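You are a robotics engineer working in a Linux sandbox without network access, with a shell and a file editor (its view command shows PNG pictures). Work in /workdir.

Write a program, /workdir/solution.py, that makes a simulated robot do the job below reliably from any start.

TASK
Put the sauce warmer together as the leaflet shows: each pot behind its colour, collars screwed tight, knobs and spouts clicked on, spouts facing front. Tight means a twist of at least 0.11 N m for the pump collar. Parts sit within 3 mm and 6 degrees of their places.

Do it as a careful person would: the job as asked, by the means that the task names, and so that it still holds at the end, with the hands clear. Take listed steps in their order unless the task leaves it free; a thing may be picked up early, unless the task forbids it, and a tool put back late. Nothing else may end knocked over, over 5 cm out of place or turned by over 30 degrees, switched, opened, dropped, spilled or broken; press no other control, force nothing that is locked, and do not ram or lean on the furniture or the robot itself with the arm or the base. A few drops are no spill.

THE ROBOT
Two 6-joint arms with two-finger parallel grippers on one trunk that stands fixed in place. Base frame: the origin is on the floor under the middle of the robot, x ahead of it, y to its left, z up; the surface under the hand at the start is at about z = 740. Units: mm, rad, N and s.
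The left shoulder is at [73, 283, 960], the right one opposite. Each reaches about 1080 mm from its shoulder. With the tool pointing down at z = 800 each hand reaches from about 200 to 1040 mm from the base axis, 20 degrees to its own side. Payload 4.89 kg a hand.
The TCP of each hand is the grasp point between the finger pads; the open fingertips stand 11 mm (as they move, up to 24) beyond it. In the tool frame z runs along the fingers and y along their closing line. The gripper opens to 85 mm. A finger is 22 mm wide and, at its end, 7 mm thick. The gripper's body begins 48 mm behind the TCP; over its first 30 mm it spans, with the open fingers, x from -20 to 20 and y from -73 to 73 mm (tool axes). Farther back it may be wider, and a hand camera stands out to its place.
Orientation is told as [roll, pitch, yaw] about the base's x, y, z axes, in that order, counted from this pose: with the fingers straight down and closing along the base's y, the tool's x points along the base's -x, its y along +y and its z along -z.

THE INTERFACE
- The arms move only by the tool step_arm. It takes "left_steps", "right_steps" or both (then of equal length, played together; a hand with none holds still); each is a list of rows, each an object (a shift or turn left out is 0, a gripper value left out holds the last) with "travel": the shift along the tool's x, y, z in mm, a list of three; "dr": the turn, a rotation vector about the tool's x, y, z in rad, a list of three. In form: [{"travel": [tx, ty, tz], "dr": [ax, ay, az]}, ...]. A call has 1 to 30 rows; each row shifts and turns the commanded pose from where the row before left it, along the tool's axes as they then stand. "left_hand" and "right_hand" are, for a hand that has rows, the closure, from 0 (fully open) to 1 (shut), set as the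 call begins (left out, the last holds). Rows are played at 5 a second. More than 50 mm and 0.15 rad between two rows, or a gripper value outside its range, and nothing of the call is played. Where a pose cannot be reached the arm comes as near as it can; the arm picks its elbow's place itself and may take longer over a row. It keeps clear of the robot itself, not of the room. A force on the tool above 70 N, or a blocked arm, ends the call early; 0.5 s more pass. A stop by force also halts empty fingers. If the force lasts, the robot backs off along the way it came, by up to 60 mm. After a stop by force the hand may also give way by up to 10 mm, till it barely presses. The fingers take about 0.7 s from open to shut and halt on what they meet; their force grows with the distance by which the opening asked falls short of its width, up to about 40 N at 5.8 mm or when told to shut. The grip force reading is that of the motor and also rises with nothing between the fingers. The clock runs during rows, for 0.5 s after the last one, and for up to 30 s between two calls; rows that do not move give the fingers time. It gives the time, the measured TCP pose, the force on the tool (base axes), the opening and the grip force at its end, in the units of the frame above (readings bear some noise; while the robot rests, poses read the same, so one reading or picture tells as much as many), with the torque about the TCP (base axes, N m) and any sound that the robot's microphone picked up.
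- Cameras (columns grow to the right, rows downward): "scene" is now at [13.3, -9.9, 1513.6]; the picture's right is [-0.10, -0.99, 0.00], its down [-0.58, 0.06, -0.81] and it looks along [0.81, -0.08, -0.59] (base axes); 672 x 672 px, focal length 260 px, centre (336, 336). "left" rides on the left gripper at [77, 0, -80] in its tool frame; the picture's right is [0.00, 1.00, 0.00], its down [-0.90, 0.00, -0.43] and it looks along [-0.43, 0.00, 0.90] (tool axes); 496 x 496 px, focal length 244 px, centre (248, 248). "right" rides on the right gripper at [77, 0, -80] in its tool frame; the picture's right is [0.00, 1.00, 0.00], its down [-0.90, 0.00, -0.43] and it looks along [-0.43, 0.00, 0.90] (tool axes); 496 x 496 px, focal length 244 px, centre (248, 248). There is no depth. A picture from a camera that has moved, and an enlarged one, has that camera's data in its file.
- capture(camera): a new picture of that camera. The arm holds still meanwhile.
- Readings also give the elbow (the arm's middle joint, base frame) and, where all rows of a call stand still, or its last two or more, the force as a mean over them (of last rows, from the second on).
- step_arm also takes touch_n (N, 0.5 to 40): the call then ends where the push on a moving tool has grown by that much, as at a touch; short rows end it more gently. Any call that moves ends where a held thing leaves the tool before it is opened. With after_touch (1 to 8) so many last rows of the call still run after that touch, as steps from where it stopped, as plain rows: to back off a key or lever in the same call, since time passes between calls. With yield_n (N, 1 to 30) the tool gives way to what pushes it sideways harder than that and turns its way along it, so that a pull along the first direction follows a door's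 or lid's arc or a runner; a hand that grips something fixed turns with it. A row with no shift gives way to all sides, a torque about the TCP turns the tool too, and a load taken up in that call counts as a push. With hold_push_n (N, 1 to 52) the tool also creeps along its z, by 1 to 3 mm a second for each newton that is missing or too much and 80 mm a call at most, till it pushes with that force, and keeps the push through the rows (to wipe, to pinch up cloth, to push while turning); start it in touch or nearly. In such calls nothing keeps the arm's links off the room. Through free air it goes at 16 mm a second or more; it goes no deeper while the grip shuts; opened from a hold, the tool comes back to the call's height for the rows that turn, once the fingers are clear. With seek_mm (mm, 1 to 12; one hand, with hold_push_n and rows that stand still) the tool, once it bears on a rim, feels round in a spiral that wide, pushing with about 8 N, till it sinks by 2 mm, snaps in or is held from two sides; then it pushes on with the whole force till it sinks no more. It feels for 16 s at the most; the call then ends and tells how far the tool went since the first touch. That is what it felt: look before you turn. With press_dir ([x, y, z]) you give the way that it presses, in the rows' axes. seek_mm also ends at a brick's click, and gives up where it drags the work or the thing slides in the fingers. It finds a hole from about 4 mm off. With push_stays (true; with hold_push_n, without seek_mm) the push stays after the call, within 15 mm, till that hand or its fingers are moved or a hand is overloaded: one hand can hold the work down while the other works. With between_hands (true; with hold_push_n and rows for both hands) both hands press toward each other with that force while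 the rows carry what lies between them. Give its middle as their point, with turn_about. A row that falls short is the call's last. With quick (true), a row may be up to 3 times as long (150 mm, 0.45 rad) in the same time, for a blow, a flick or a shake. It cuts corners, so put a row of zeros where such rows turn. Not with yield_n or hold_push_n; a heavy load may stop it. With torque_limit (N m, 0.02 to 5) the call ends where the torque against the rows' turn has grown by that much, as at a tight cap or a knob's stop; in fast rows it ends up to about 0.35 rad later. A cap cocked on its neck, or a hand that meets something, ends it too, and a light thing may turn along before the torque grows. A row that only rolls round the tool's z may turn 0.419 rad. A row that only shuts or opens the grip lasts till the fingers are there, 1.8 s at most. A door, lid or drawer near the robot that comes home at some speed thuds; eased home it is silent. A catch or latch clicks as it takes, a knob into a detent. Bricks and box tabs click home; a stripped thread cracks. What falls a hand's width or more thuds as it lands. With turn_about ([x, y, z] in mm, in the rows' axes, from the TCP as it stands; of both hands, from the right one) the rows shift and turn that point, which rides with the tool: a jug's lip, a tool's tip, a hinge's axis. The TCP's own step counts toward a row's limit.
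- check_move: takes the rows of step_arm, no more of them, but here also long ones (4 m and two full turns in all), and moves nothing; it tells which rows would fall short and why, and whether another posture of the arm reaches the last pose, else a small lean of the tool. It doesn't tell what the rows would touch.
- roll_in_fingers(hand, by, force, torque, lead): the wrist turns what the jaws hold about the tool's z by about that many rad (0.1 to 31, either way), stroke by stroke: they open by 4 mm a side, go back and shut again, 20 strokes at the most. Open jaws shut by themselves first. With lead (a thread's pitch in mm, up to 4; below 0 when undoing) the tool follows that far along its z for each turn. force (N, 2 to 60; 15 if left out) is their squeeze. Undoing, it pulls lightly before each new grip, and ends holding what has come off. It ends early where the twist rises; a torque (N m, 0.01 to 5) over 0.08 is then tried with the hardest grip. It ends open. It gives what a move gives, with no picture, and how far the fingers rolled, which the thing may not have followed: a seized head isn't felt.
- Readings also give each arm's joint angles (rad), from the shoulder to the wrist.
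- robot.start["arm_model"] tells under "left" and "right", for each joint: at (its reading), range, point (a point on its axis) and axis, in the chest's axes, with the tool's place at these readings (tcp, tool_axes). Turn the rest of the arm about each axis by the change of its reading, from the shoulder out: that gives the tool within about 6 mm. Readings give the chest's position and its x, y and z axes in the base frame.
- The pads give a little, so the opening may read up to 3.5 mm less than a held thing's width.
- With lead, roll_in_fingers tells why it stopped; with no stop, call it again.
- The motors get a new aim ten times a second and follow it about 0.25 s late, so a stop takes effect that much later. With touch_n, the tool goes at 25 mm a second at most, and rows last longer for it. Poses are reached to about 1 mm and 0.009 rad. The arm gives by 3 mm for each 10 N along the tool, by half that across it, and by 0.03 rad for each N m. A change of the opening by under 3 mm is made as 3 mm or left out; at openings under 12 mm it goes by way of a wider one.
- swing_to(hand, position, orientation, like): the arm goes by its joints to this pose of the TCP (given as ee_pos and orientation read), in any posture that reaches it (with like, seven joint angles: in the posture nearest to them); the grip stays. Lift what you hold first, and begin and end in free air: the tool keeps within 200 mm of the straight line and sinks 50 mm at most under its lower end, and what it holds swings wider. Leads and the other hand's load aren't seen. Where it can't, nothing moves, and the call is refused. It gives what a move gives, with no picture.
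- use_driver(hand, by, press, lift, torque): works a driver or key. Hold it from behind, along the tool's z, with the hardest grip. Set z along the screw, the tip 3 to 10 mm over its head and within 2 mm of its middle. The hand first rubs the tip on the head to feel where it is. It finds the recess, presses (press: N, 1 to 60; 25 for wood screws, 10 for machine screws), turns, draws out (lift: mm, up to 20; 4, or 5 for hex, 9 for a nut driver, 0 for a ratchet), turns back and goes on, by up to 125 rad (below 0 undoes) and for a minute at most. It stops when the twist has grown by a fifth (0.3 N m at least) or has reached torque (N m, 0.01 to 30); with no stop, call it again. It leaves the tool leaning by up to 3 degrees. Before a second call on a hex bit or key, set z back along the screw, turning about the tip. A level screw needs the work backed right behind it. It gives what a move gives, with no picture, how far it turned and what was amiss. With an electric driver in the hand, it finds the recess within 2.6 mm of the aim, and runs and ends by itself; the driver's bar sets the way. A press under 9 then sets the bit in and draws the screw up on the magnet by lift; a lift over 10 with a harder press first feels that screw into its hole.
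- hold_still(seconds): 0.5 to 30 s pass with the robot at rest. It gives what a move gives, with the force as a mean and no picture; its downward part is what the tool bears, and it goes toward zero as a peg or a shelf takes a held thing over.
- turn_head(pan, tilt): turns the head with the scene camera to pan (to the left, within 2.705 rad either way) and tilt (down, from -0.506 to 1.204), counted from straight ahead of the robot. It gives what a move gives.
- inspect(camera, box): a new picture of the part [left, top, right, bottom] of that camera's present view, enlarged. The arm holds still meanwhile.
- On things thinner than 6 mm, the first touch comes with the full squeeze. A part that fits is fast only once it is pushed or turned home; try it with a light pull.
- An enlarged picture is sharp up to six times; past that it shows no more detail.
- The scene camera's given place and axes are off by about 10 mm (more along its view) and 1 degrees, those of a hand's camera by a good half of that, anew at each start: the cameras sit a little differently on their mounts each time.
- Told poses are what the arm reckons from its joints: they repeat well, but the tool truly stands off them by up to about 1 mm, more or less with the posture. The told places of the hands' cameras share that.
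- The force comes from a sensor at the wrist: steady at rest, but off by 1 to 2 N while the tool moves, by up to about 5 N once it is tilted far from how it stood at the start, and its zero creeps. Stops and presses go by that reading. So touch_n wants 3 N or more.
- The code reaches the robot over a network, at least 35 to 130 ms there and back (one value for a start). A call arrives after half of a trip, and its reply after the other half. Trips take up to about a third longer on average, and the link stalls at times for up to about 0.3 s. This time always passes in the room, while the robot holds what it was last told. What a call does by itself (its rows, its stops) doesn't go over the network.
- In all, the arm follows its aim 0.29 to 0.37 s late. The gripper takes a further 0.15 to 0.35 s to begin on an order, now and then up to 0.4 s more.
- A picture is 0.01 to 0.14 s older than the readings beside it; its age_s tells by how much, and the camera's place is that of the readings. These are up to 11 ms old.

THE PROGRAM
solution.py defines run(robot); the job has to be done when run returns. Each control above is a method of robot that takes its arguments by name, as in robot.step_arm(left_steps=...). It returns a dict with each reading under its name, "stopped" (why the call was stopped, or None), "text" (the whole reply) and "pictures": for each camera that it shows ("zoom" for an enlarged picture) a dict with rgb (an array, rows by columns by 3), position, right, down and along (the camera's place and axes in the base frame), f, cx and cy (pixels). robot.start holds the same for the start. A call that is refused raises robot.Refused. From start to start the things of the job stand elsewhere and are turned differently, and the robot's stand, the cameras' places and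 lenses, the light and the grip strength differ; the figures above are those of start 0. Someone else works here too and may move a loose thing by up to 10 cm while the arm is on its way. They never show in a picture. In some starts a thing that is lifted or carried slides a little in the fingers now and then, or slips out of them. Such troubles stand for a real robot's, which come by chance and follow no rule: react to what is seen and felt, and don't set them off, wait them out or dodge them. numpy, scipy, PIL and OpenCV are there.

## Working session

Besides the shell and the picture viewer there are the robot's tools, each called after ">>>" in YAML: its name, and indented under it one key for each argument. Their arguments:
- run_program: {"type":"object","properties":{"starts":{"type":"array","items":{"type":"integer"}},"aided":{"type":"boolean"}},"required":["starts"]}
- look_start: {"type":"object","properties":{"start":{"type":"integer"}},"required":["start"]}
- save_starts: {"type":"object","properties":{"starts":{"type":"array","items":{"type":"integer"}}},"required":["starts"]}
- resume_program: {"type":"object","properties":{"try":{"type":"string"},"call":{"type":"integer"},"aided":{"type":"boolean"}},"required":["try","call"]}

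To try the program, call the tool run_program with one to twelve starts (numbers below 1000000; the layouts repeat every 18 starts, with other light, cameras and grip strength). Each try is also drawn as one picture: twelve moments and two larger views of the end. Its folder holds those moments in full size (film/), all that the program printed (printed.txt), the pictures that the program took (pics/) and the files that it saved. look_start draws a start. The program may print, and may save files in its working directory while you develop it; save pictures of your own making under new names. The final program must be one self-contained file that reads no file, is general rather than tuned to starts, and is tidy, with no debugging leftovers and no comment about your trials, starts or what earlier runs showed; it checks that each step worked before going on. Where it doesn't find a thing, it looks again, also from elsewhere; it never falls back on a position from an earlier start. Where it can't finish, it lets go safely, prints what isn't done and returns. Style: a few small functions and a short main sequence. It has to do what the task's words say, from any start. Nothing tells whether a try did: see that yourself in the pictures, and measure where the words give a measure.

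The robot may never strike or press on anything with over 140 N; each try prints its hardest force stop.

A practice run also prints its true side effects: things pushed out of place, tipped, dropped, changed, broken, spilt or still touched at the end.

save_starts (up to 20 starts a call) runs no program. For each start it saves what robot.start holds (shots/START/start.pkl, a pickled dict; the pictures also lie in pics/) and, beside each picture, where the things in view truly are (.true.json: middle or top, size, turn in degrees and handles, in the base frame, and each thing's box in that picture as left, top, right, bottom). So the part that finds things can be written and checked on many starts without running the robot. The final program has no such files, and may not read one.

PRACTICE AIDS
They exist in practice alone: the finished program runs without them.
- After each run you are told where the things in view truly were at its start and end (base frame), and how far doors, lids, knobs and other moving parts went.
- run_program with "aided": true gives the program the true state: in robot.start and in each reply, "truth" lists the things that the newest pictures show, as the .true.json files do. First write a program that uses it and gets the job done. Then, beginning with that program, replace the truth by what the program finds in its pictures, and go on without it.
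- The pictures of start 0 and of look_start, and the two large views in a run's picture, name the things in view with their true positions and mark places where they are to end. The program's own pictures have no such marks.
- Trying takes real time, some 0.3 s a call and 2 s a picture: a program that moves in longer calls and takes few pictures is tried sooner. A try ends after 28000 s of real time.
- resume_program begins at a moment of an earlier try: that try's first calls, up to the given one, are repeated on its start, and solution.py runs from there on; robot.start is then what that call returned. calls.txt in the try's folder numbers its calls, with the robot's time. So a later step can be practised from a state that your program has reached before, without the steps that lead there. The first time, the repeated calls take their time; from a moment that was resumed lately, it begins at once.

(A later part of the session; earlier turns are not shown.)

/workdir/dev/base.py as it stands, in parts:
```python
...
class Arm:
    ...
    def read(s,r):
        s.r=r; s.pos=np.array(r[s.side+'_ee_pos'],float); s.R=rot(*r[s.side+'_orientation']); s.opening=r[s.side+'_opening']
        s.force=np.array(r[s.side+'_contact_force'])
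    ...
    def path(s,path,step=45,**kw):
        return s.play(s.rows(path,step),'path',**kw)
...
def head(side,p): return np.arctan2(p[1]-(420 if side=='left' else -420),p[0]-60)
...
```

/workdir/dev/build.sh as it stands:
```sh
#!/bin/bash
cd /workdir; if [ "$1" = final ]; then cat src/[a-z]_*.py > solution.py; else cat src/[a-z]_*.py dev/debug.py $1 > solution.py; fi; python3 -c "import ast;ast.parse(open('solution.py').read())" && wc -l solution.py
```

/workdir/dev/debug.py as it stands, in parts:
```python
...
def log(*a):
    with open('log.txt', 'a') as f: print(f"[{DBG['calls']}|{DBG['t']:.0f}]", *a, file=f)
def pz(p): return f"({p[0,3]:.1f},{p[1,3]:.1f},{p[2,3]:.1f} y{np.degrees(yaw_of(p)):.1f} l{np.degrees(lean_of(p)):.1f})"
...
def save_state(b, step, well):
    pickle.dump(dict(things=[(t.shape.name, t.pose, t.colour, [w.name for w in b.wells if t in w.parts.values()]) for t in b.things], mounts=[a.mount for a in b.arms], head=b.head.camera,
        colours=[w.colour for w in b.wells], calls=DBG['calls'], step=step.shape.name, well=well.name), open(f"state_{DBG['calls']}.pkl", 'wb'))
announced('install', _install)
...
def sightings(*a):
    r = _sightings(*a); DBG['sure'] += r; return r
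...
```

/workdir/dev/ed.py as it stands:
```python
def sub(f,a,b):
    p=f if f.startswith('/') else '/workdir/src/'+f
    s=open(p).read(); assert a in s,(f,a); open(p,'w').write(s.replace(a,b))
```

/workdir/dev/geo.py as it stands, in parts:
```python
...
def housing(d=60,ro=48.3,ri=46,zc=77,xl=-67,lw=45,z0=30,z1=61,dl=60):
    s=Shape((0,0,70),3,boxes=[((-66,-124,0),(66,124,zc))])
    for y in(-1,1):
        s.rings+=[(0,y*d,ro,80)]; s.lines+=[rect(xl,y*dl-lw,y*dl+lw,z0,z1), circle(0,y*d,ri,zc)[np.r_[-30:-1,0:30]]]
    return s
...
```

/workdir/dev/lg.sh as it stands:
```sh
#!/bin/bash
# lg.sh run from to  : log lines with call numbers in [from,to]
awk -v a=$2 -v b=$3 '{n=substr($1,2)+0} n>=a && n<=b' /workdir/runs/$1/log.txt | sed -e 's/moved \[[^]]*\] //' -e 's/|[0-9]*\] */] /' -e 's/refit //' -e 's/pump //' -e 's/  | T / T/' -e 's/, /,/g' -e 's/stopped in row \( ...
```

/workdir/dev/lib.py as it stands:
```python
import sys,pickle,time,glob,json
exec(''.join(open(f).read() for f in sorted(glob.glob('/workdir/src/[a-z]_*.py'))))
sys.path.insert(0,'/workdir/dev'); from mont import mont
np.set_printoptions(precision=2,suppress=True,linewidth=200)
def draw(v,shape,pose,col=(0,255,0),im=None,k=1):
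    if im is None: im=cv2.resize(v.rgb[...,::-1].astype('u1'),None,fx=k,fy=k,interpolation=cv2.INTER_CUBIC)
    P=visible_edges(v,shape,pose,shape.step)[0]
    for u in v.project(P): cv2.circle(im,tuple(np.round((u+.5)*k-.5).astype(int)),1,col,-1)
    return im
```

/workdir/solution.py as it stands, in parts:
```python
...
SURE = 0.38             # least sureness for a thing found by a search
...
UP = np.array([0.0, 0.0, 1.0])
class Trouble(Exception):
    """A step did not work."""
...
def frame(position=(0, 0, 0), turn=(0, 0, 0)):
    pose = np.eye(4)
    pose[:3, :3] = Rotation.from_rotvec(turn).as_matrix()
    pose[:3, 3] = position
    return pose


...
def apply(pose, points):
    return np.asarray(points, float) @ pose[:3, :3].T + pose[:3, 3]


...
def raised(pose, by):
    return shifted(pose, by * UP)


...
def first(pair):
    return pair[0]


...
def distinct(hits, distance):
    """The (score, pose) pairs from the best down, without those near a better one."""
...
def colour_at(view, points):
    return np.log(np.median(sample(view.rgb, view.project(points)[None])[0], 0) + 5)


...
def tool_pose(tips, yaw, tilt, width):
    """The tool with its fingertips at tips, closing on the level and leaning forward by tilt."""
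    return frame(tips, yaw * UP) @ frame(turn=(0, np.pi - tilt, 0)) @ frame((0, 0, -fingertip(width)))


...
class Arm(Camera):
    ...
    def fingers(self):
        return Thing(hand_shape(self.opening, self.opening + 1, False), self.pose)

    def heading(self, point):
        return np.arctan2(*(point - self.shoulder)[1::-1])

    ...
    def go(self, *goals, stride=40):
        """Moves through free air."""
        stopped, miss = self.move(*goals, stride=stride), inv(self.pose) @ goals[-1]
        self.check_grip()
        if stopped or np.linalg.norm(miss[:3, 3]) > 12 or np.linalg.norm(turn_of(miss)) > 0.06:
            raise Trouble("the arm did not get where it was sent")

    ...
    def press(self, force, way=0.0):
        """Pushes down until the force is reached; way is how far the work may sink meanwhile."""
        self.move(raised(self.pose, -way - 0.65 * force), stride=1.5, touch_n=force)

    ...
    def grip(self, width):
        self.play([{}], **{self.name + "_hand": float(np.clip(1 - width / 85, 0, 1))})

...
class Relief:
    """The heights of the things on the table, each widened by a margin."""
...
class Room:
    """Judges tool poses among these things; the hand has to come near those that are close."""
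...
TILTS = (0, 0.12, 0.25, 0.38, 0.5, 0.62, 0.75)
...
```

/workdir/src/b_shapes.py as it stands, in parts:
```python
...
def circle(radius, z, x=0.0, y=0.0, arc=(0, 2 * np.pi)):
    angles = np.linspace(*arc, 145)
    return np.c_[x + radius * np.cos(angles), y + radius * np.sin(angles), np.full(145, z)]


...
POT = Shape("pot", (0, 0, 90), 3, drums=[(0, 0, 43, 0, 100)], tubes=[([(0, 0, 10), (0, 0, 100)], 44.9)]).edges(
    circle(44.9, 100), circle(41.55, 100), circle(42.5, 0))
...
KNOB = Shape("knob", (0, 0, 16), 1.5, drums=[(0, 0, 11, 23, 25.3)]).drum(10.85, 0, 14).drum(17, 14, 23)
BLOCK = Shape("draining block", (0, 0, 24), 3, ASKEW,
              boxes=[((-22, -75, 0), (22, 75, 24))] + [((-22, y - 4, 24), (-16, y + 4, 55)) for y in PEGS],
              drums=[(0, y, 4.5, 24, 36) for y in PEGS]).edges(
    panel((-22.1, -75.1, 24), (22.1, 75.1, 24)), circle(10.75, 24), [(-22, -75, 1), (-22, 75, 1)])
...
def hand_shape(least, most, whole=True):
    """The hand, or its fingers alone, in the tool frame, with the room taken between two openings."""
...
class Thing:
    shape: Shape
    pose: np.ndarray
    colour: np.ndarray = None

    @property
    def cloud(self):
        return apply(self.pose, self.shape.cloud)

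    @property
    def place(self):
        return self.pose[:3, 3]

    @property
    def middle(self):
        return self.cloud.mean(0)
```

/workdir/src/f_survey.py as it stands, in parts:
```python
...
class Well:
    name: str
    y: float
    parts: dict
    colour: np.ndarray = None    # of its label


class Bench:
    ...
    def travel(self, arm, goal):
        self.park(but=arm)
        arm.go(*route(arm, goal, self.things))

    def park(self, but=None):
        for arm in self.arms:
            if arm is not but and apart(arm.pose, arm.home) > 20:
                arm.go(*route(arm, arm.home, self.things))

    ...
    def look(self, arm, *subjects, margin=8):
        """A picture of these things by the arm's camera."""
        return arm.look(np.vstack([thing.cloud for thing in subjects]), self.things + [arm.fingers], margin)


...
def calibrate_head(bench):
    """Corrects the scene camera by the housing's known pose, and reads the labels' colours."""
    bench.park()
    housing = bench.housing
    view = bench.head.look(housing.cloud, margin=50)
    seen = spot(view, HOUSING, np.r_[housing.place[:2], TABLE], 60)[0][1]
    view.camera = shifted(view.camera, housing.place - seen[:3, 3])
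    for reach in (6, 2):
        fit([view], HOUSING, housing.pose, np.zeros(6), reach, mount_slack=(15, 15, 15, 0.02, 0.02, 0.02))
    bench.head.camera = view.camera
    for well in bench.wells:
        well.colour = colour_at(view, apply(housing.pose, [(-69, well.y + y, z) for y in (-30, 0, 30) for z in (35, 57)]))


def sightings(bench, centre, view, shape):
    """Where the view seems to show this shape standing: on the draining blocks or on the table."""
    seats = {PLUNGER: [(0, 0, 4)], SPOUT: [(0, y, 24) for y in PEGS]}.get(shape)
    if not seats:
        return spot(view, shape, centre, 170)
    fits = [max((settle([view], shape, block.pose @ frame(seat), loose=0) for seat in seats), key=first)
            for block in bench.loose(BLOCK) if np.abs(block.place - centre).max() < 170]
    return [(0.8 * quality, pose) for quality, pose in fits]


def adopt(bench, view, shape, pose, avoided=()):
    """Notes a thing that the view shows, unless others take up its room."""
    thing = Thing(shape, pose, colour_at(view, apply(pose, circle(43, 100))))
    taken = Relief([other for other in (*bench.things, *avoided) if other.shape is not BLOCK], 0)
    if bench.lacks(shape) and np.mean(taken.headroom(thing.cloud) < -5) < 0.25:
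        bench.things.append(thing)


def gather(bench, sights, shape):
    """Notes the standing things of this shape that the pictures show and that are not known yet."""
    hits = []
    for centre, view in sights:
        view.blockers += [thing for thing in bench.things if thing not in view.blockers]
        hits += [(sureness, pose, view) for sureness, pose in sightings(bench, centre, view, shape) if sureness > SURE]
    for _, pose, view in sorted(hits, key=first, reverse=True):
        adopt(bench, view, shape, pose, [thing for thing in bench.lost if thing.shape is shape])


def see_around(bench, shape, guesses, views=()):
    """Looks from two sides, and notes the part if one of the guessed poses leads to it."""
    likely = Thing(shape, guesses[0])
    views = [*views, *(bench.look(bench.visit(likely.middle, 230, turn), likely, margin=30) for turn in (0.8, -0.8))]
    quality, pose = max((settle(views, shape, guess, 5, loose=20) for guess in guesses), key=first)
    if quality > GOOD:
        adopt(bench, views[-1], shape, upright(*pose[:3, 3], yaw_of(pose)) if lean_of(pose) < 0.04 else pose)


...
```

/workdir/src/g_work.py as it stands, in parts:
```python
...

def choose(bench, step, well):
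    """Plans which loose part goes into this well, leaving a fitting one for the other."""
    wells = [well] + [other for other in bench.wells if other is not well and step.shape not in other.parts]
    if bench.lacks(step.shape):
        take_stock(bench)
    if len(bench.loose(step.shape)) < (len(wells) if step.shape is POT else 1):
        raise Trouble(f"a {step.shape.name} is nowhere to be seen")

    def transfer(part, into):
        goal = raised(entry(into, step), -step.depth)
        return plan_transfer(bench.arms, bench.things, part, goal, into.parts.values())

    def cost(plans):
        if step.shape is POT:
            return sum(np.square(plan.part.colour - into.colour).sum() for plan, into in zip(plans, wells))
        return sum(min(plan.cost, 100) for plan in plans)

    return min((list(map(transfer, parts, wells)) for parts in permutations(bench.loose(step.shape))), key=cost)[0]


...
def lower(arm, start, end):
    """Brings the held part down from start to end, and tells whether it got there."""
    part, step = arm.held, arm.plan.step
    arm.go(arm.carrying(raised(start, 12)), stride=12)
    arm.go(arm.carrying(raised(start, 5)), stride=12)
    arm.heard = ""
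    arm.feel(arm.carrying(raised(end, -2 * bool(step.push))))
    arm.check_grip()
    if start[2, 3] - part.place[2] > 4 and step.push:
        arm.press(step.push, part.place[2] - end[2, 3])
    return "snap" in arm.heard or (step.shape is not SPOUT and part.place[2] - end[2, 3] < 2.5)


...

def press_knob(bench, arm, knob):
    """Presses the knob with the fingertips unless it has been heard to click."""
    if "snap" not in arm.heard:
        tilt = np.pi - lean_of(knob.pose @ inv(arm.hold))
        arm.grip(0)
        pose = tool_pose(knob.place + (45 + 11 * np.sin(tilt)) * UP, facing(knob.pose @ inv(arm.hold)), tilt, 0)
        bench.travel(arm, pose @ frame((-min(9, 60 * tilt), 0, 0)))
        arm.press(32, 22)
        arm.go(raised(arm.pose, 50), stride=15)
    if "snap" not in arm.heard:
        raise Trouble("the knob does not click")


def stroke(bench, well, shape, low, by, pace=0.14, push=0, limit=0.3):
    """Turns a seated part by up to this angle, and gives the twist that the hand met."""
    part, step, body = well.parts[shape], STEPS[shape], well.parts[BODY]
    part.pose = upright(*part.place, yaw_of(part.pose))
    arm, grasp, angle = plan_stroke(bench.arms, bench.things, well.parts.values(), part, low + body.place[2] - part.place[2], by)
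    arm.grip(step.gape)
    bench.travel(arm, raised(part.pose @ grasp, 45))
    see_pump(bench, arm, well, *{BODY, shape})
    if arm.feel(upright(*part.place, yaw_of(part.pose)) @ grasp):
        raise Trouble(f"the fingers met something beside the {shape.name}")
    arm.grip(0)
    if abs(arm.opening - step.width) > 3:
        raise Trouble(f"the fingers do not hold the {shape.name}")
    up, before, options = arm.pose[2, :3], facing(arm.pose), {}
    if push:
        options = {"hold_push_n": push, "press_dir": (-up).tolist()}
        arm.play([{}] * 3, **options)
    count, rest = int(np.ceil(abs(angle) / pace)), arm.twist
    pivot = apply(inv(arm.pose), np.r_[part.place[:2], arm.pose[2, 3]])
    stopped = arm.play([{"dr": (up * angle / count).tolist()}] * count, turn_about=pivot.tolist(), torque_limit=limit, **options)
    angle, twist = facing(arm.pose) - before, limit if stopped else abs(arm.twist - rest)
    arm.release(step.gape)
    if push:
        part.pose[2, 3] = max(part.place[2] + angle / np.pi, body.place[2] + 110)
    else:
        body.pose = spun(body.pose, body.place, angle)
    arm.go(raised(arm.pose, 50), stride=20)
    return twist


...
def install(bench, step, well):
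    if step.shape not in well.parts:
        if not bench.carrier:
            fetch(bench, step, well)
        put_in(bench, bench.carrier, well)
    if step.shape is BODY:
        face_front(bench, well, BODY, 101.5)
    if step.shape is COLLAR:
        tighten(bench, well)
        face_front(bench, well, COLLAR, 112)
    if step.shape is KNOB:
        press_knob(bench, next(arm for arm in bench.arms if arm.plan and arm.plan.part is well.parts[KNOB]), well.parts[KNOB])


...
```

```bash
cd /workdir; cat dev/ed.py; cat > dev/e1.py <<'EOF'
import sys; sys.path.insert(0,'dev')
from ed import sub
F,G,B='src/f_survey.py','src/g_work.py','src/b_shapes.py'
sub(B,'''    colour: np.ndarray = None
''','''    clicked: bool = False
''')
sub(F,'''    colour: np.ndarray = None    # of its label
''','')
sub(F,'''known pose, and reads the labels' colours."""''','''known pose."""''')
sub(F,'''    for well in bench.wells:
        well.colour = colour_at(view, apply(housing.pose, [(-69, well.y + y, z) for y in (-30, 0, 30) for z in (35, 57)]))
''','')
sub(F,'(0.8 * quality, pose)','(0.6 * quality, pose)')
sub(F,'''def adopt(bench, view, shape, pose, avoided=()):
    """Notes a thing that the view shows, unless others take up its room."""
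    thing = Thing(shape, pose, colour_at(view, apply(pose, circle(43, 100))))
    taken = Relief([other for other in (*bench.things, *avoided) if other.shape is not BLOCK], 0)
''','''def adopt(bench, shape, pose, avoided=()):
    """Notes a thing that has been seen, unless others take up its room."""
    thing = Thing(shape, pose)
    taken = Relief([other for other in (*bench.things, *avoided) if other.shape is not BLOCK or shape is BLOCK], 0)
''')
sub(F,'''        hits += [(sureness, pose, view) for sureness, pose in sightings(bench, centre, view, shape) if sureness > SURE]
    for _, pose, view in sorted(hits, key=first, reverse=True):
        adopt(bench, view, shape, pose,''','''        hits += [hit for hit in sightings(bench, centre, view, shape) if first(hit) > SURE]
    for _, pose in distinct(hits, 15):
        adopt(bench, shape, pose,''')
sub(F,'adopt(bench, views[-1], shape,','adopt(bench, shape,')
sub(G,'''def choose(bench, step, well):''','''def unlikeness(bench, pot, well):
    """How far the pot's colour is from that of the well's label."""
    label = apply(bench.housing.pose, [(-69, well.y + y, z) for y in (-30, 0, 30) for z in (35, 57)])
    rim = apply(pot.pose, circle(43, 100))
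    view = bench.head.look(np.vstack([label, rim]))
    return np.square(colour_at(view, label) - colour_at(view, rim)).sum()


def choose(bench, step, well):''')
sub(G,'''        if step.shape is POT:
            return sum(np.square(plan.part.colour - into.colour).sum() for plan, into in zip(plans, wells))
''','''        if step.shape is POT and len(wells) > 1:
            bench.park()
            return sum(unlikeness(bench, plan.part, into) for plan, into in zip(plans, wells))
''')
sub(G,'''    return "snap" in arm.heard or (step''','''    part.clicked = "snap" in arm.heard
    return part.clicked or (step''')
s=open(G).read(); a=s.index('def press_knob'); b=s.index('def stroke(')
s=s[:a]+'''def press_knob(bench, well):
    """Presses the knob home with the shut fingers."""
    knob, room = well.parts[KNOB], Room(bench.things, well.parts.values())
    poses = [(arm, tool_pose(knob.place + 45 * UP, arm.heading(knob.place), tilt, 0) @ frame((-min(9, 60 * tilt), 0, 0)))
             for arm, tilt in product(bench.arms, TILTS)]
    arm, pose = min(poses, key=lambda pair: room.cost(*pair, hand_shape(0, 1), 40))
    arm.grip(0)
    bench.travel(arm, pose)
    arm.heard = ""
    arm.press(32, 22)
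    knob.clicked = "snap" in arm.heard
    arm.go(raised(arm.pose, 50), stride=15)
    if not knob.clicked:
        raise Trouble("the knob does not click")


'''+s[b:]
open(G,'w').write(s)
sub(G,'''    if step.shape is KNOB:
        press_knob(bench, next(arm for arm in bench.arms if arm.plan and arm.plan.part is well.parts[KNOB]), well.parts[KNOB])
''','''    if step.shape is KNOB and not well.parts[KNOB].clicked:
        press_knob(bench, well)
''')
sub('dev/debug.py','(t.shape.name, t.pose, t.colour,','(t.shape.name, t.pose, t.clicked,')
sub('dev/debug.py','colours=[w.colour for w in b.wells], ','')
open('dev/debug.py','a').write('''_unlikeness = unlikeness
def unlikeness(bench, pot, well):
    r = _unlikeness(bench, pot, well); log('unlikeness', pz(pot.pose), well.name, round(float(r), 2)); return r
''')
EOF
python3 dev/e1.py; grep -n colour src/*.py dev/debug.py dev/lib.py | cut -c1-160; dev/build.sh; python3 -m pyflakes solution.py 2>/dev/null | head
```

```text
def sub(f,a,b):
    p=f if f.startswith('/') else '/workdir/src/'+f
    s=open(p).read(); assert a in s,(f,a); open(p,'w').write(s.replace(a,b))
src/b_shapes.py:119:    colour: np.ndarray = None
src/c_vision.py:222:def colour_at(view, points):
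src/f_survey.py:10:    colour: np.ndarray = None    # of its label
src/f_survey.py:107:    """Corrects the scene camera by the housing's known pose, and reads the labels' colours."""
src/f_survey.py:117:        well.colour = colour_at(view, apply(housing.pose, [(-69, well.y + y, z) for y in (-30, 0, 30) for z in (35, 57)]))
src/f_survey.py:132:    thing = Thing(shape, pose, colour_at(view, apply(pose, circle(43, 100))))
src/g_work.py:113:            return sum(np.square(plan.part.colour - into.colour).sum() for plan, into in zip(plans, wells))
dev/debug.py:69:    pickle.dump(dict(things=[(t.shape.name, t.pose, t.colour, [w.name for w in b.wells if t in w.parts.values()]) for t in b.things], mounts=[a.
dev/debug.py:70:        colours=[w.colour for w in b.wells], calls=DBG['calls'], step=step.shape.name, well=well.name), open(f"state_{DBG['calls']}.pkl", 'wb'))
1423 solution.pyTraceback (most recent call last):
  File "/workdir/dev/e1.py", line 4, in <module>
    sub(B,'''    colour: np.ndarray = None
    ~~~^^^^^^^^^^^^^^^^^^^^^^^^^^^^^^^^^^^
    ''','''    clicked: bool = False
    ^^^^^^^^^^^^^^^^^^^^^^^^^^^^^^^^
    ''')
    ^^^^
  File "/workdir/dev/ed.py", line 3, in sub
    s=open(p).read(); assert a in s,(f,a); open(p,'w').write(s.replace(a,b))
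      ~~~~^^^
FileNotFoundError: [Errno 2] No such file or directory: '/workdir/src/src/b_shapes.py'
```

```bash
cd /workdir; sed -i "s#F,G,B='src/f_survey.py','src/g_work.py','src/b_shapes.py'#F,G,B='/workdir/src/f_survey.py','/workdir/src/g_work.py','/workdir/src/b_shapes.py'#; s#sub('dev/debug.py'#sub('/workdir/dev/debug.py'#" dev/e1.py; python3 dev/e1.py; grep -n colour src/*.py dev/debug.py dev/lib.py | cut -c1-160; dev/build.sh; python3 -m pyflakes solution.py 2>&1 | head
```

```text
src/c_vision.py:222:def colour_at(view, points):
src/g_work.py:100:    """How far the pot's colour is from that of the well's label."""
src/g_work.py:104:    return np.square(colour_at(view, label) - colour_at(view, rim)).sum()
1436 solution.py
python3.13: No module named pyflakes
```

>>> run_program:
  starts: [4,17,5,11]
  aided: true

```text
start 4: the program ran to its end; ended at 1037 s after 516 calls; force stops 0; side effects: none; picture: runs/016_start4/film.png
truly, at the start (base frame, mm): sauce warmer housing middle [804.0, 62.0, 780.0], turned -87.0 degrees; brown sauce pot middle [882.0, -134.0, 790.0], turned -82.0 degrees; pump body middle [844.0, 465.0, 801.0], turned -55.0 degrees; pump spring middle [936.0, 145.0, 775.0], turned -168.0 degrees; plunger middle [731.0, 310.0, 786.0], turned -83.0 degrees; orange sauce pot middle [892.0, 264.0, 790.0], turned -110.0 degrees; pump body middle [886.0, -303.0, 801.0], turned 85.0 degrees; pump spring middle [909.0, -412.0, 775.0], turned 102.0 degrees; plunger middle [783.0, -252.0, 786.0], turned -89.0 degrees; pump collar middle [671.0, 149.0, 748.0], turned -85.0 degrees; spout middle [699.0, 359.0, 785.0], turned -83.0 degrees; pump knob middle [645.0, 211.0, 753.0], turned -74.0 degrees; pump collar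 middle [658.0, -59.0, 748.0], turned -85.0 degrees; spout middle [758.0, -305.0, 785.0], turned -89.0 degrees; pump knob middle [632.0, 16.0, 753.0], turned 143.0 degrees; draining block middle [731.0, 310.0, 768.0], turned -83.0 degrees
truly, at the end (base frame, mm): sauce warmer housing middle [804.0, 62.0, 780.0], turned -87.0 degrees; brown sauce pot middle [802.0, 121.0, 802.0], turned -46.0 degrees; pump body middle [801.0, 121.0, 819.0], turned -86.0 degrees; pump spring middle [802.0, 121.0, 797.0], turned -133.0 degrees; plunger middle [802.0, 122.0, 874.0], turned -103.0 degrees; orange sauce pot middle [808.0, 1.0, 802.0], turned -124.0 degrees; pump body middle [809.0, 1.0, 819.0], turned -87.0 degrees; plunger middle [809.0, 0.0, 874.0], turned -88.0 degrees; pump collar middle [809.0, 1.0, 876.0], turned -84.0 degrees; spout middle [742.0, 118.0, 878.0], turned -87.0 degrees; pump knob middle [809.0, 0.0, 918.0], turned -87.0 degrees; pump collar middle [801.0, 121.0, 876.0], turned -81.0 degrees; spout middle [750.0, -2.0, 878.0], turned -87.0 degrees; pump knob middle [802.0, 122.0, 918.0], turned 147.0 degrees
the pot is not where it was.

start 17: the program ran to its end; ended at 1074 s after 622 calls; force stops 0; side effects: none; picture: runs/016_start17/film.png
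truly, at the start (base frame, mm): sauce warmer housing middle [857.0, 148.0, 780.0], turned -94.0 degrees; brown sauce pot middle [889.0, -77.0, 790.0], turned -119.0 degrees; pump body middle [892.0, 563.0, 801.0], turned 60.0 degrees; pump spring middle [962.0, 88.0, 775.0], turned 148.0 degrees; plunger middle [841.0, 387.0, 786.0], turned -90.0 degrees; orange sauce pot middle [932.0, 355.0, 790.0], turned -90.0 degrees; pump body middle [936.0, -276.0, 801.0], turned -81.0 degrees; pump spring middle [1017.0, -78.0, 775.0], turned -44.0 degrees; plunger middle [764.0, -145.0, 786.0], turned -102.0 degrees; pump collar middle [691.0, 165.0, 748.0], turned -75.0 degrees; spout middle [816.0, 439.0, 785.0], turned -90.0 degrees; pump knob middle [718.0, 279.0, 753.0], turned -116.0 degrees; pump collar middle [690.0, 64.0, 748.0], turned -76.0 degrees; spout middle [728.0, -190.0, 785.0], turned -102.0 degrees; pump knob middle [689.0, -6.0, 753.0], turned -77.0 degrees; draining block middle [841.0, 387.0, 768.0], turned -90.0 degrees
truly, at the end (base frame, mm): sauce warmer housing middle [857.0, 148.0, 780.0], turned -94.0 degrees; brown sauce pot middle [862.0, 208.0, 802.0], turned -104.0 degrees; pump body middle [863.0, 208.0, 819.0], turned -95.0 degrees; pump spring middle [864.0, 208.0, 797.0], turned 119.0 degrees; plunger middle [864.0, 209.0, 874.0], turned -110.0 degrees; orange sauce pot middle [853.0, 89.0, 802.0], turned -81.0 degrees; pump body middle [853.0, 89.0, 819.0], turned -92.0 degrees; pump spring middle [853.0, 88.0, 797.0], turned -33.0 degrees; plunger middle [854.0, 89.0, 874.0], turned -78.0 degrees; pump collar middle [863.0, 208.0, 876.0], turned -79.0 degrees; spout middle [793.0, 93.0, 878.0], turned -94.0 degrees; pump knob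 middle [864.0, 209.0, 918.0], turned -120.0 degrees; pump collar middle [853.0, 89.0, 876.0], turned -64.0 degrees; spout middle [803.0, 213.0, 878.0], turned -94.0 degrees; pump knob middle [854.0, 89.0, 918.0], turned -66.0 degrees
the spring is not where it was.
the spring is not where it was.
the spring is not where it was.
the spring is not where it was.
the fingers do not hold the spring.

start 5: the program ran to its end; ended at 1411 s after 688 calls; force stops 0; side effects: none; picture: runs/016_start5/film.png
truly, at the start (base frame, mm): sauce warmer housing middle [822.0, 74.0, 780.0], turned -84.0 degrees; brown sauce pot middle [834.0, -163.0, 790.0], turned -82.0 degrees; pump body middle [930.0, 479.0, 801.0], turned 6.0 degrees; pump spring middle [640.0, 46.0, 775.0], turned -142.0 degrees; plunger middle [775.0, 388.0, 786.0], turned -88.0 degrees; orange sauce pot middle [884.0, 344.0, 790.0], turned -80.0 degrees; pump body middle [979.0, -290.0, 801.0], turned -53.0 degrees; pump spring middle [780.0, -274.0, 775.0], turned -154.0 degrees; plunger middle [726.0, -201.0, 786.0], turned -93.0 degrees; pump collar middle [673.0, 102.0, 748.0], turned -100.0 degrees; spout middle [747.0, 439.0, 785.0], turned -88.0 degrees; pump knob middle [627.0, 213.0, 753.0], turned -99.0 degrees; pump collar middle [698.0, 18.0, 748.0], turned -79.0 degrees; spout middle [697.0, -251.0, 785.0], turned -93.0 degrees; pump knob middle [692.0, -80.0, 753.0], turned -95.0 degrees; draining block middle [726.0, -201.0, 768.0], turned -93.0 degrees
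truly, at the end (base frame, mm): sauce warmer housing middle [822.0, 74.0, 780.0], turned -84.0 degrees; brown sauce pot middle [816.0, 132.0, 802.0], turned -65.0 degrees; pump body middle [816.0, 132.0, 819.0], turned -84.0 degrees; pump spring middle [815.0, 133.0, 797.0], turned -114.0 degrees; orange sauce pot middle [830.0, 14.0, 802.0], turned -149.0 degrees; pump body middle [830.0, 14.0, 819.0], turned -84.0 degrees; plunger middle [829.0, 14.0, 874.0], turned -69.0 degrees; pump collar middle [816.0, 132.0, 876.0], turned -94.0 degrees; spout middle [747.0, 387.0, 760.0], turned -87.0 degrees; pump knob middle [627.0, 213.0, 753.0], turned -99.0 degrees; pump collar middle [830.0, 14.0, 876.0], turned -88.0 degrees; spout middle [697.0, -251.0, 785.0], turned -93.0 degrees; pump knob middle [692.0, -80.0, 753.0], turned -95.0 degrees
the spout does not go in.
the spout does not go in.
the spout is not where it was.
no hand can take the spout.
the spout is not where it was.
the spout is not where it was.
the spout is not where it was.
the spout is not where it was.
Not done: it has been tried often enough.

start 11: the program ran to its end; ended at 953 s after 470 calls; force stops 0; side effects: none; picture: runs/016_start11/film.png
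truly, at the start (base frame, mm): sauce warmer housing middle [836.0, 102.0, 780.0], turned -79.0 degrees; brown sauce pot middle [890.0, -130.0, 790.0], turned 21.0 degrees; pump body middle [912.0, 467.0, 801.0], turned 59.0 degrees; pump spring middle [613.0, 305.0, 775.0], turned 83.0 degrees; plunger middle [782.0, 392.0, 786.0], turned -99.0 degrees; orange sauce pot middle [901.0, 330.0, 790.0], turned -95.0 degrees; pump body middle [947.0, -282.0, 801.0], turned -129.0 degrees; pump spring middle [801.0, -210.0, 775.0], turned 48.0 degrees; plunger middle [743.0, -137.0, 786.0], turned -91.0 degrees; pump collar middle [699.0, 226.0, 748.0], turned -65.0 degrees; pump knob middle [617.0, 139.0, 753.0], turned -82.0 degrees; pump collar middle [649.0, 15.0, 748.0], turned 163.0 degrees; spout middle [717.0, -188.0, 785.0], turned -91.0 degrees; pump knob middle [655.0, -73.0, 753.0], turned -98.0 degrees; draining block middle [743.0, -137.0, 768.0], turned -91.0 degrees; draining block middle [782.0, 392.0, 768.0], turned -99.0 degrees
truly, at the end (base frame, mm): sauce warmer housing middle [836.0, 102.0, 780.0], turned -79.0 degrees; brown sauce pot middle [826.0, 161.0, 802.0], turned 31.0 degrees; pump body middle [827.0, 161.0, 819.0], turned -79.0 degrees; pump spring middle [827.0, 161.0, 797.0], turned 101.0 degrees; plunger middle [826.0, 161.0, 874.0], turned -110.0 degrees; orange sauce pot middle [848.0, 42.0, 802.0], turned -166.0 degrees; pump body middle [848.0, 43.0, 819.0], turned -81.0 degrees; pump spring middle [848.0, 43.0, 797.0], turned 67.0 degrees; plunger middle [848.0, 43.0, 874.0], turned -76.0 degrees; pump collar middle [848.0, 43.0, 876.0], turned -72.0 degrees; spout middle [768.0, 150.0, 878.0], turned -79.0 degrees; pump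 knob middle [826.0, 161.0, 918.0], turned -71.0 degrees; pump collar middle [827.0, 161.0, 876.0], turned 174.0 degrees; spout middle [789.0, 33.0, 878.0], turned -79.0 degrees; pump knob middle [848.0, 43.0, 918.0], turned -87.0 degrees
```

```bash
cd /workdir; grep -n 'TROUBLE\|> install' runs/016_start5/log.txt | cut -c1-100 | tail -32
```

```text
27:[32|56] > install pot left
53:[57|106] > install pot right
76:[79|147] > install pump body left
122:[113|210] > install pump body right
155:[138|260] > install spring left
175:[156|297] > install spring right
195:[174|332] > install plunger left
217:[194|369] > install plunger right
238:[213|399] > install collar left
344:[298|580] > install collar right
451:[384|766] > install spout left
497:[428|822] !!! TROUBLE the spout does not go in
524:[437|829] > install spout left
560:[472|871] !!! TROUBLE the spout does not go in
603:[498|922] > install spout left
608:[501|930] !!! TROUBLE the spout is not where it was
650:[532|996] > install spout left
651:[532|996] !!! TROUBLE no hand can take the spout
694:[564|1068] > install spout left
699:[567|1078] !!! TROUBLE the spout is not where it was
765:[622|1255] > install spout left
770:[625|1263] !!! TROUBLE the spout is not where it was
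803:[641|1295] > install spout left
808:[644|1303] !!! TROUBLE the spout is not where it was
856:[681|1395] > install spout left
861:[684|1403] !!! TROUBLE the spout is not where it was
```

```bash
cd /workdir; grep -n 'TROUBLE\|> install\|unlike' runs/016_start17/log.txt | cut -c1-100 | head -32
```

```text
33:[36|75] > install pot left
35:[38|80] unlikeness (932.4,355.3,740.0 y-0.0 l0.0) left 4.22
36:[39|80] unlikeness (888.2,-76.1,740.0 y-0.1 l0.0) right 0.37
37:[40|80] unlikeness (888.2,-76.1,740.0 y-0.1 l0.0) left 1.54
38:[41|80] unlikeness (932.4,355.3,740.0 y-0.0 l0.0) right 1.36
59:[61|115] > install pot right
80:[81|145] > install pump body left
112:[105|194] > install pump body right
160:[141|266] > install spring left
165:[144|272] !!! TROUBLE the spring is not where it was
205:[166|294] > install spring left
211:[170|305] !!! TROUBLE the spring is not where it was
251:[192|331] > install spring left
256:[195|337] !!! TROUBLE the spring is not where it was
296:[217|362] > install spring left
328:[245|420] !!! TROUBLE the spring is not where it was
368:[267|445] > install spring left
387:[284|473] > install spring right
397:[292|488] !!! TROUBLE the fingers do not hold the spring
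436:[318|511] > install spring right
455:[335|544] > install plunger left
477:[355|580] > install plunger right
498:[374|609] > install collar left
604:[459|784] > install collar right
695:[534|944] > install spout left
723:[560|982] > install spout right
745:[580|1011] > install knob left
768:[600|1040] > install knob right
```

```bash
cd /workdir; dev/lg.sh 016_start5 384 502 170 | grep -v TRUTH
```

```text
[384] body 103 (829.9,13.5,757.4 y6.2 l0.1) q0.94 Td(-0.1,-0.4,-0.6) y6 l0
[384] orient (829.9,13.5,757.4 y6.2 l0.1) turned 0 support 40 of 46
[384] body 104 (829.9,13.5,757.4 y6.2 l0.1) q0.94 Td(-0.1,-0.4,-0.6) y6 l0
[384] > install spout left
[384] > pick_up left cost 0.4 tilt 0.00 world 0.00 w9 at [-0.  0. 25.] yaw 0.03 spin 0.00 (773.1,440.3,764.0 y1.8 l0.0)
[385] . l 1 hand=0.67 [817.5,15.4,968.8] F [1.6,1.3,0.2] M -0.06 w 27.9 
[386] . l 18 [772.9,439.7,903.7] F [0.4,0.3,0.7] M 0.0 w 27.9 
[387] spout 105 (772.5,439.8,764.1 y2.0 l0.0) q0.88 Td(0.0,-0.0,-1.4) y2 l0
[388] . l 4 [772.2,440.5,841.0] F [0.1,0.5,0.7] M 0.02 w 27.9 
[389] spout 106 (772.4,439.9,764.2 y2.0 l0.1) q0.88 Td(-0.0,0.0,-1.3) y2 l0
[390] . l 2 [772.3,439.3,842.0] F [0.5,1.0,0.6] M 0.01 w 27.9 
[391] . l 11 touch=4 [772.6,440.3,812.7] F [0.4,1.0,0.6] M 0.01 w 27.9 
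[392] . l 1 hand=1.0 [772.7,440.3,812.7] F [0.4,1.2,0.9] M 0.01 w 8.8 
[393] . l 4 [772.4,440.4,842.7] F [0.3,0.8,-0.2] M -0.02 w 8.8 
[394] . l 16 [782.2,127.8,954.3] F [0.2,0.7,0.5] M 0.02 w 8.8 
[395] see_held spout 107 (781.5,127.7,906.8 y7.4 l0.6) q0.93 Td(-0.7,-0.3,-0.5) y8 l1
[396] body 108 (814.8,131.6,757.6 y3.9 l0.2) q0.90 Td(-0.2,-0.2,-0.4) y6 l0
[397] . l 3 [780.8,129.7,931.3] F [0.2,0.6,0.9] M 0.01 w 8.8 
[398] . l 2 [782.0,129.3,924.0] F [0.0,1.2,1.0] M 0.02 w 8.8 
[399] . l 9 touch=4 [782.1,128.8,917.9] F [0.2,0.9,0.0] M -0.02 w 8.8 row5 TOUCH
[400] . l 5 [781.4,129.9,954.1] F [0.0,0.8,0.1] M -0.02 w 8.8 
[401] . l 6 [781.2,129.0,953.9] F [0.3,0.8,0.2] M 0.01 w 8.8 
[402] see_held spout 109 (780.3,129.3,906.9 y6.4 l0.4) q0.88 Td(-1.0,0.5,0.6) y6 l0
[403] body 110 (815.5,132.2,757.5 y0.8 l0.1) q0.89 Td(-0.5,0.3,-0.5) y6 l0
[404] . l 3 [780.4,130.9,930.9] F [0.1,1.0,0.3] M 0.02 w 8.8 
[405] . l 2 [780.3,131.2,923.5] F [0.5,0.6,0.5] M 0.02 w 8.8 
[406] . l 9 touch=4 [780.3,131.0,920.2] F [0.1,1.2,1.3] M 0.01 w 8.8 row3 TOUCH
[407] . l 5 [779.9,132.0,953.4] F [0.2,0.5,-0.3] M -0.01 w 8.8 
[408] . l 6 [782.5,130.9,953.6] F [0.1,1.0,0.7] M 0.02 w 8.8 
[409] see_held spout 111 (781.8,131.5,906.8 y6.2 l0.1) q0.91 Td(-0.5,-0.3,0.2) y6 l1
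[410] body 112 (815.5,132.0,757.5 y-3.8 l0.2) q0.87 Td(-0.5,0.2,-0.5) y6 l0
[411] . l 3 [784.5,135.1,930.6] F [0.3,1.0,0.8] M 0.02 w 8.8 
[412] . l 2 [783.5,133.8,923.4] F [0.8,0.8,0.9] M 0.01 w 8.8 
[413] . l 9 touch=4 [784.0,134.0,920.3] F [0.3,0.7,1.3] M 0.02 w 8.8 row3 TOUCH
[414] . l 5 [784.0,134.0,953.9] F [1.0,0.5,-0.2] M -0.02 w 8.8 
[415] . l 6 [782.5,134.8,952.8] F [0.6,0.7,0.0] M 0.01 w 8.8 
[416] see_held spout 113 (781.7,135.1,906.0 y6.8 l0.2) q0.88 Td(-0.6,0.1,0.5) y7 l1
[417] body 114 (815.5,132.4,757.3 y-3.2 l0.1) q0.89 Td(-0.4,0.5,-0.7) y6 l0
[418] . l 3 [778.1,133.4,930.1] F [0.5,0.8,0.9] M 0.01 w 8.8 
[419] . l 2 [779.2,133.7,923.3] F [0.2,1.2,0.5] M 0.01 w 8.8 
[420] . l 9 touch=4 [778.9,133.8,920.3] F [0.4,1.0,2.1] M 0.01 w 8.8 row4 TOUCH
[421] . l 5 [778.2,133.8,953.1] F [0.2,0.7,-0.3] M -0.01 w 8.8 
[422] . l 6 [782.3,134.0,952.8] F [0.0,0.9,0.9] M 0.01 w 8.8 
[423] see_held spout 115 (781.3,134.6,905.9 y6.1 l0.3) q0.89 Td(-1.0,-0.2,0.5) y6 l0
[424] body 116 (815.4,132.2,757.5 y-3.3 l0.1) q0.92 Td(-0.6,0.3,-0.5) y6 l0
[425] . l 3 [786.2,134.4,930.7] F [0.3,1.2,0.4] M 0.02 w 8.8 
[426] . l 2 [786.0,134.5,923.5] F [0.5,0.6,0.3] M 0.02 w 8.8 
[427] . l 9 touch=4 [786.1,134.8,920.5] F [0.5,0.9,0.9] M 0.01 w 8.8 row4 TOUCH
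[428] . l 5 [786.5,133.8,953.1] F [0.4,0.8,-0.9] M -0.01 w 8.8 
[428] !!! TROUBLE the spout does not go in
[428] > back_off 
[429] . l 5 [786.6,133.8,993.2] F [0.6,1.1,-0.5] M -0.02 w 8.8 
[430] . l 22 [379.4,599.3,1054.1] F [0.6,0.5,0.0] M 0.0 w 8.8 
[431] > review 
[432] housing 117 (822.2,73.7,740.6 y6.4 l0.1) q0.99 Td(0.1,-0.3,-1.1) y6 l0
[433] draining block 118 (775.1,388.2,740.0 y2.3 l0.0) q0.99 
[434] draining block 119 (726.2,-200.9,740.1 y-3.1 l0.1) q0.74 
[435] spout 120 (723.6,-252.9,764.0 y-3.0 l0.0) q0.92 Td(1.1,-0.6,-1.5) y-3 l0
[436] knob 121 (693.2,-79.7,739.9 y-0.1 l0.1) q0.96 Td(1.2,0.3,-0.4) y-5 l0
[437] knob 122 (626.9,212.9,740.0 y0.2 l0.1) q0.95 Td(-0.1,-0.1,-0.4) y-9 l0
[437] > take_stock 
[437] > install spout left
[438] . l 22 [782.4,133.5,954.9] F [0.3,0.6,0.9] M 0.01 w 8.8 
[439] see_held spout 123 (782.9,134.3,908.2 y5.5 l0.7) q0.83 Td(-0.7,0.7,1.5) y6 l5
[440] body 124 (815.4,132.3,757.5 y-1.2 l0.1) q0.92 Td(-0.6,0.3,-0.5) y6 l0
[441] . l 4 [781.1,133.0,930.3] F [0.4,0.7,0.6] M 0.02 w 8.8 
[442] . l 2 [781.4,132.0,923.2] F [0.1,0.5,0.4] M 0.01 w 8.8 
[443] . l 9 touch=4 [781.4,132.2,919.5] F [0.0,0.6,1.6] M 0.01 w 8.8 row4 TOUCH
[444] . l 5 [781.4,132.9,953.0] F [0.1,0.6,-0.3] M -0.01 w 8.8 
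[445] . l 6 [781.3,132.6,953.2] F [0.4,0.8,0.7] M 0.01 w 8.8 
[446] see_held spout 125 (782.4,132.9,907.2 y6.4 l0.4) q0.90 Td(-0.1,0.1,1.5) y7 l4
[447] body 126 (815.5,132.2,757.5 y-5.6 l0.1) q0.89 Td(-0.5,0.2,-0.5) y6 l0
[448] . l 3 [779.3,135.1,929.8] F [0.2,0.7,0.7] M 0.0 w 8.8 
[449] . l 2 [778.8,134.9,922.8] F [-0.3,0.6,0.4] M 0.01 w 8.8 
[450] . l 9 touch=4 [778.6,134.8,919.2] F [-0.2,0.6,1.8] M 0.02 w 8.8 row3 TOUCH
[451] . l 5 [779.1,135.0,952.7] F [0.3,1.3,-0.4] M -0.02 w 8.8 
[452] . l 6 [780.4,134.9,952.5] F [0.2,0.6,0.7] M 0.02 w 8.8 
[453] see_held spout 127 (781.4,135.1,906.3 y6.4 l0.4) q0.89 Td(-0.0,0.3,1.7) y7 l4
[454] body 128 (815.4,132.3,757.7 y-9.3 l0.1) q0.91 Td(-0.6,0.4,-0.3) y6 l0
[455] . l 3 [783.0,138.4,929.9] F [0.5,0.6,0.8] M 0.02 w 8.8 
[456] . l 2 [783.2,137.6,922.9] F [0.0,1.2,0.3] M 0.02 w 8.8 
[457] . l 9 touch=4 [783.2,137.4,919.5] F [0.5,0.8,1.8] M 0.02 w 8.8 row4 TOUCH
[458] . l 5 [783.3,137.4,952.1] F [0.4,0.6,-0.1] M -0.02 w 8.8 
[459] . l 6 [781.2,137.9,953.5] F [0.3,0.6,0.7] M 0.02 w 8.8 
[460] see_held spout 129 (782.0,138.3,907.3 y6.4 l0.1) q0.91 Td(0.6,0.5,0.9) y6 l4
[461] body 130 (815.4,132.4,757.6 y-9.3 l0.1) q0.88 Td(-0.6,0.5,-0.4) y6 l0
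[462] . l 4 [776.7,137.2,929.9] F [0.4,0.4,0.5] M 0.02 w 8.8 
[463] . l 2 [777.1,137.3,922.7] F [0.1,0.7,1.0] M 0.02 w 8.8 
[464] . l 9 touch=4 [777.1,137.5,919.2] F [0.1,0.5,1.8] M 0.02 w 8.8 row4 TOUCH
[465] . l 5 [777.1,136.2,952.6] F [0.1,0.8,-0.3] M -0.01 w 8.8 
[466] . l 6 [781.0,138.1,952.7] F [0.4,1.0,0.7] M 0.01 w 8.8 
[467] see_held spout 131 (781.9,138.6,906.5 y6.4 l0.1) q0.89 Td(0.5,0.7,1.0) y6 l4
[468] body 132 (815.4,132.4,757.6 y-7.8 l0.1) q0.91 Td(-0.6,0.5,-0.4) y6 l0
[469] . l 3 [785.5,136.8,930.0] F [0.2,0.8,0.8] M 0.01 w 8.8 
[470] . l 2 [785.5,136.8,923.0] F [0.2,0.7,0.9] M 0.02 w 8.8 
[471] . l 9 touch=4 [785.1,137.1,919.6] F [0.4,0.3,2.0] M 0.02 w 8.8 row4 TOUCH
[472] . l 5 [784.7,136.9,952.6] F [0.1,0.7,-0.1] M -0.02 w 8.8 
[472] !!! TROUBLE the spout does not go in
[472] > back_off 
[473] . l 5 [784.5,137.1,992.7] F [0.1,1.0,-0.2] M 0.0 w 8.8 
[473] > set_down 
[474] . l 14 [775.7,388.3,845.4] F [-0.3,0.9,0.7] M 0.02 w 8.8 
[475] see_held spout 133 (776.6,388.7,799.0 y2.1 l0.2) q0.88 Td(1.1,0.7,1.4) y2 l4
[476] draining block 134 (774.7,388.1,739.6 y2.1 l0.0) q0.98 
[477] . l 4 [773.3,387.9,817.3] F [0.6,1.1,0.7] M 0.01 w 8.8 
[478] . l 6 touch=3 [774.4,387.3,802.8] F [-0.2,1.0,0.6] M 0.02 w 8.8 
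[479] . l 1 hand=0.55 [774.4,387.3,802.8] F [0.1,0.8,1.0] M 0.01 w 38.0 
[480] . l 4 [774.9,387.6,847.3] F [0.2,0.8,0.3] M 0.0 w 38.0 
[481] . l 13 [742.5,360.7,900.1] F [0.7,0.4,0.4] M -0.01 w 37.6 
[483] . l 16 [743.0,415.6,899.8] F [2.0,1.4,1.2] M -0.1 w 37.6 
[484] see_around spout 135 (775.5,388.3,743.1 y2.6 l0.6) q0.33 Td(2.9,0.0,2.4) y3 l17
[485] . l 17 [380.7,600.0,1054.4] F [1.0,0.9,0.8] M 0.0 w 38.0 
[486] > review 
[487] housing 136 (822.2,73.7,740.6 y6.4 l0.1) q0.99 Td(0.1,-0.2,-1.1) y6 l0
[488] draining block 137 (775.3,388.4,739.7 y2.3 l0.1) q0.95 
[489] draining block 138 (726.1,-200.9,740.2 y-3.1 l0.1) q0.74 
[490] spout 139 (723.5,-252.9,764.0 y-3.0 l0.1) q0.93 Td(1.1,-0.6,-1.5) y-3 l0
[491] knob 140 (693.2,-79.7,739.9 y-0.1 l0.1) q0.97 Td(1.2,0.3,-0.4) y-5 l0
[492] knob 141 (627.0,212.9,739.9 y0.3 l0.1) q0.94 Td(-0.0,-0.1,-0.4) y-9 l0
[492] > take_stock 
[493] . l 16 [737.2,388.5,963.3] F [-0.5,1.0,0.8] M 0.0 w 37.6 
[494] > hunt 
[494] spot_fallen spout 142 15s 0.58(890.7,313.4,749.1 y170.1 l89.9) 0.53(874.5,452.8,746.7 y-158.5 l45.7) 0.51(878.7,314.5,743.4 y-9.2 l22.5) Td(124.5,-70.3,14.6) y3 l17
[495] . l 12 [846.5,292.2,900.1] F [0.7,0.4,0.6] M -0.01 w 37.6 
[497] . l 16 [851.4,346.0,900.0] F [2.0,0.9,1.4] M -0.09 w 38.0 
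[498] see_around spout 143 (875.0,452.7,747.1 y-158.9 l45.0) q0.95 Td(131.6,68.4,18.8) y3 l17
[498] > install spout left
[498] > pick_up left cost 1.0 tilt 0.49 world 0.30 w9 at [ 2. -0. 29.] yaw 0.45 spin 0.00 (875.0,452.7,747.1 y-158.9 l45.0)
[499] . l 1 hand=0.66 [851.4,345.9,900.0] F [2.0,1.1,0.9] M -0.08 w 28.8 
[500] . l 16 [846.6,442.7,912.0] F [1.1,0.0,0.7] M 0.0 w 28.8 
[501] spout 144 (875.1,452.4,747.1 y-159.9 l45.0) q0.00 Td(131.7,68.0,18.8) y3 l17
[501] !!! TROUBLE the spout is not where it was
[501] > back_off 
[502] . l 1 hand=0.48 [846.5,442.7,912.0] F [1.1,-0.1,0.7] M 0.0 w 44.1 
```

```bash
cd /workdir; cat dev/show.py | head -40; ls dev; python3 dev/show.py 3 500 016_start5 108 135 142 143
```

```text
exec(open('/workdir/dev/lib.py').read())
SH={s.name:s for s in (HOUSING,POT,BODY,SPRING,PLUNGER,COLLAR,SPOUT,KNOB,BLOCK,LEAFLET)}
def load(run,n):
    d=pickle.load(open(glob.glob(f'/workdir/runs/{run}/v/{int(n):03d}.pkl')[0],'rb')); vs=[]
    for v in d['views']:
        vs.append(View(dict(rgb=cv2.imdecode(v['png'],1),f=v['f'],cx=v['centre'][0]+.5,cy=v['centre'][1]+.5),v['camera'],[Thing(SH.get(n) or Shape('hand',boxes=b),p) for n,b,p in v['blockers']]))
    return d,vs,SH[d['shape']]
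if __name__=='__main__':
    cols,size=int(sys.argv[1]),int(sys.argv[2]); ims=[]
    for a in sys.argv[3:]:
        if '_' in a: run=a; continue
        d,vs,sh=load(run,a)
        for v in vs:
            v.blockers=[b for b in v.blockers if not(b.shape is sh and apart(b.pose,d['pose'])<8)]
            im=draw(v,sh,d['pose']) if d['tag']!='sight' else v.rgb[...,::-1].astype('u1')
            im=np.ascontiguousarray(im[::-1,::-1] if v.eye[2]<1400 else im); cv2.putText(im,f"{a} {d['tag']} {sh.name}",(4,20),0,.7,(0,255,255),2); ims.append(im)
    mont(ims,'/workdir/dev/m.png',cols,size)
all.png
base.py
build.sh
cal0.py
debug.py
e1.py
e2.py
e3.py
e4.py
e5.py
e6.py
e7.py
e8.py
e9.py
ed.py
geo.py
kin0.py
last.sh
lg.sh
lib.py
m.png
mont.py
rect.py
show.py
src_013
t1.py
t2.py
t3.py
t4.py
t5.py
t6.py
```

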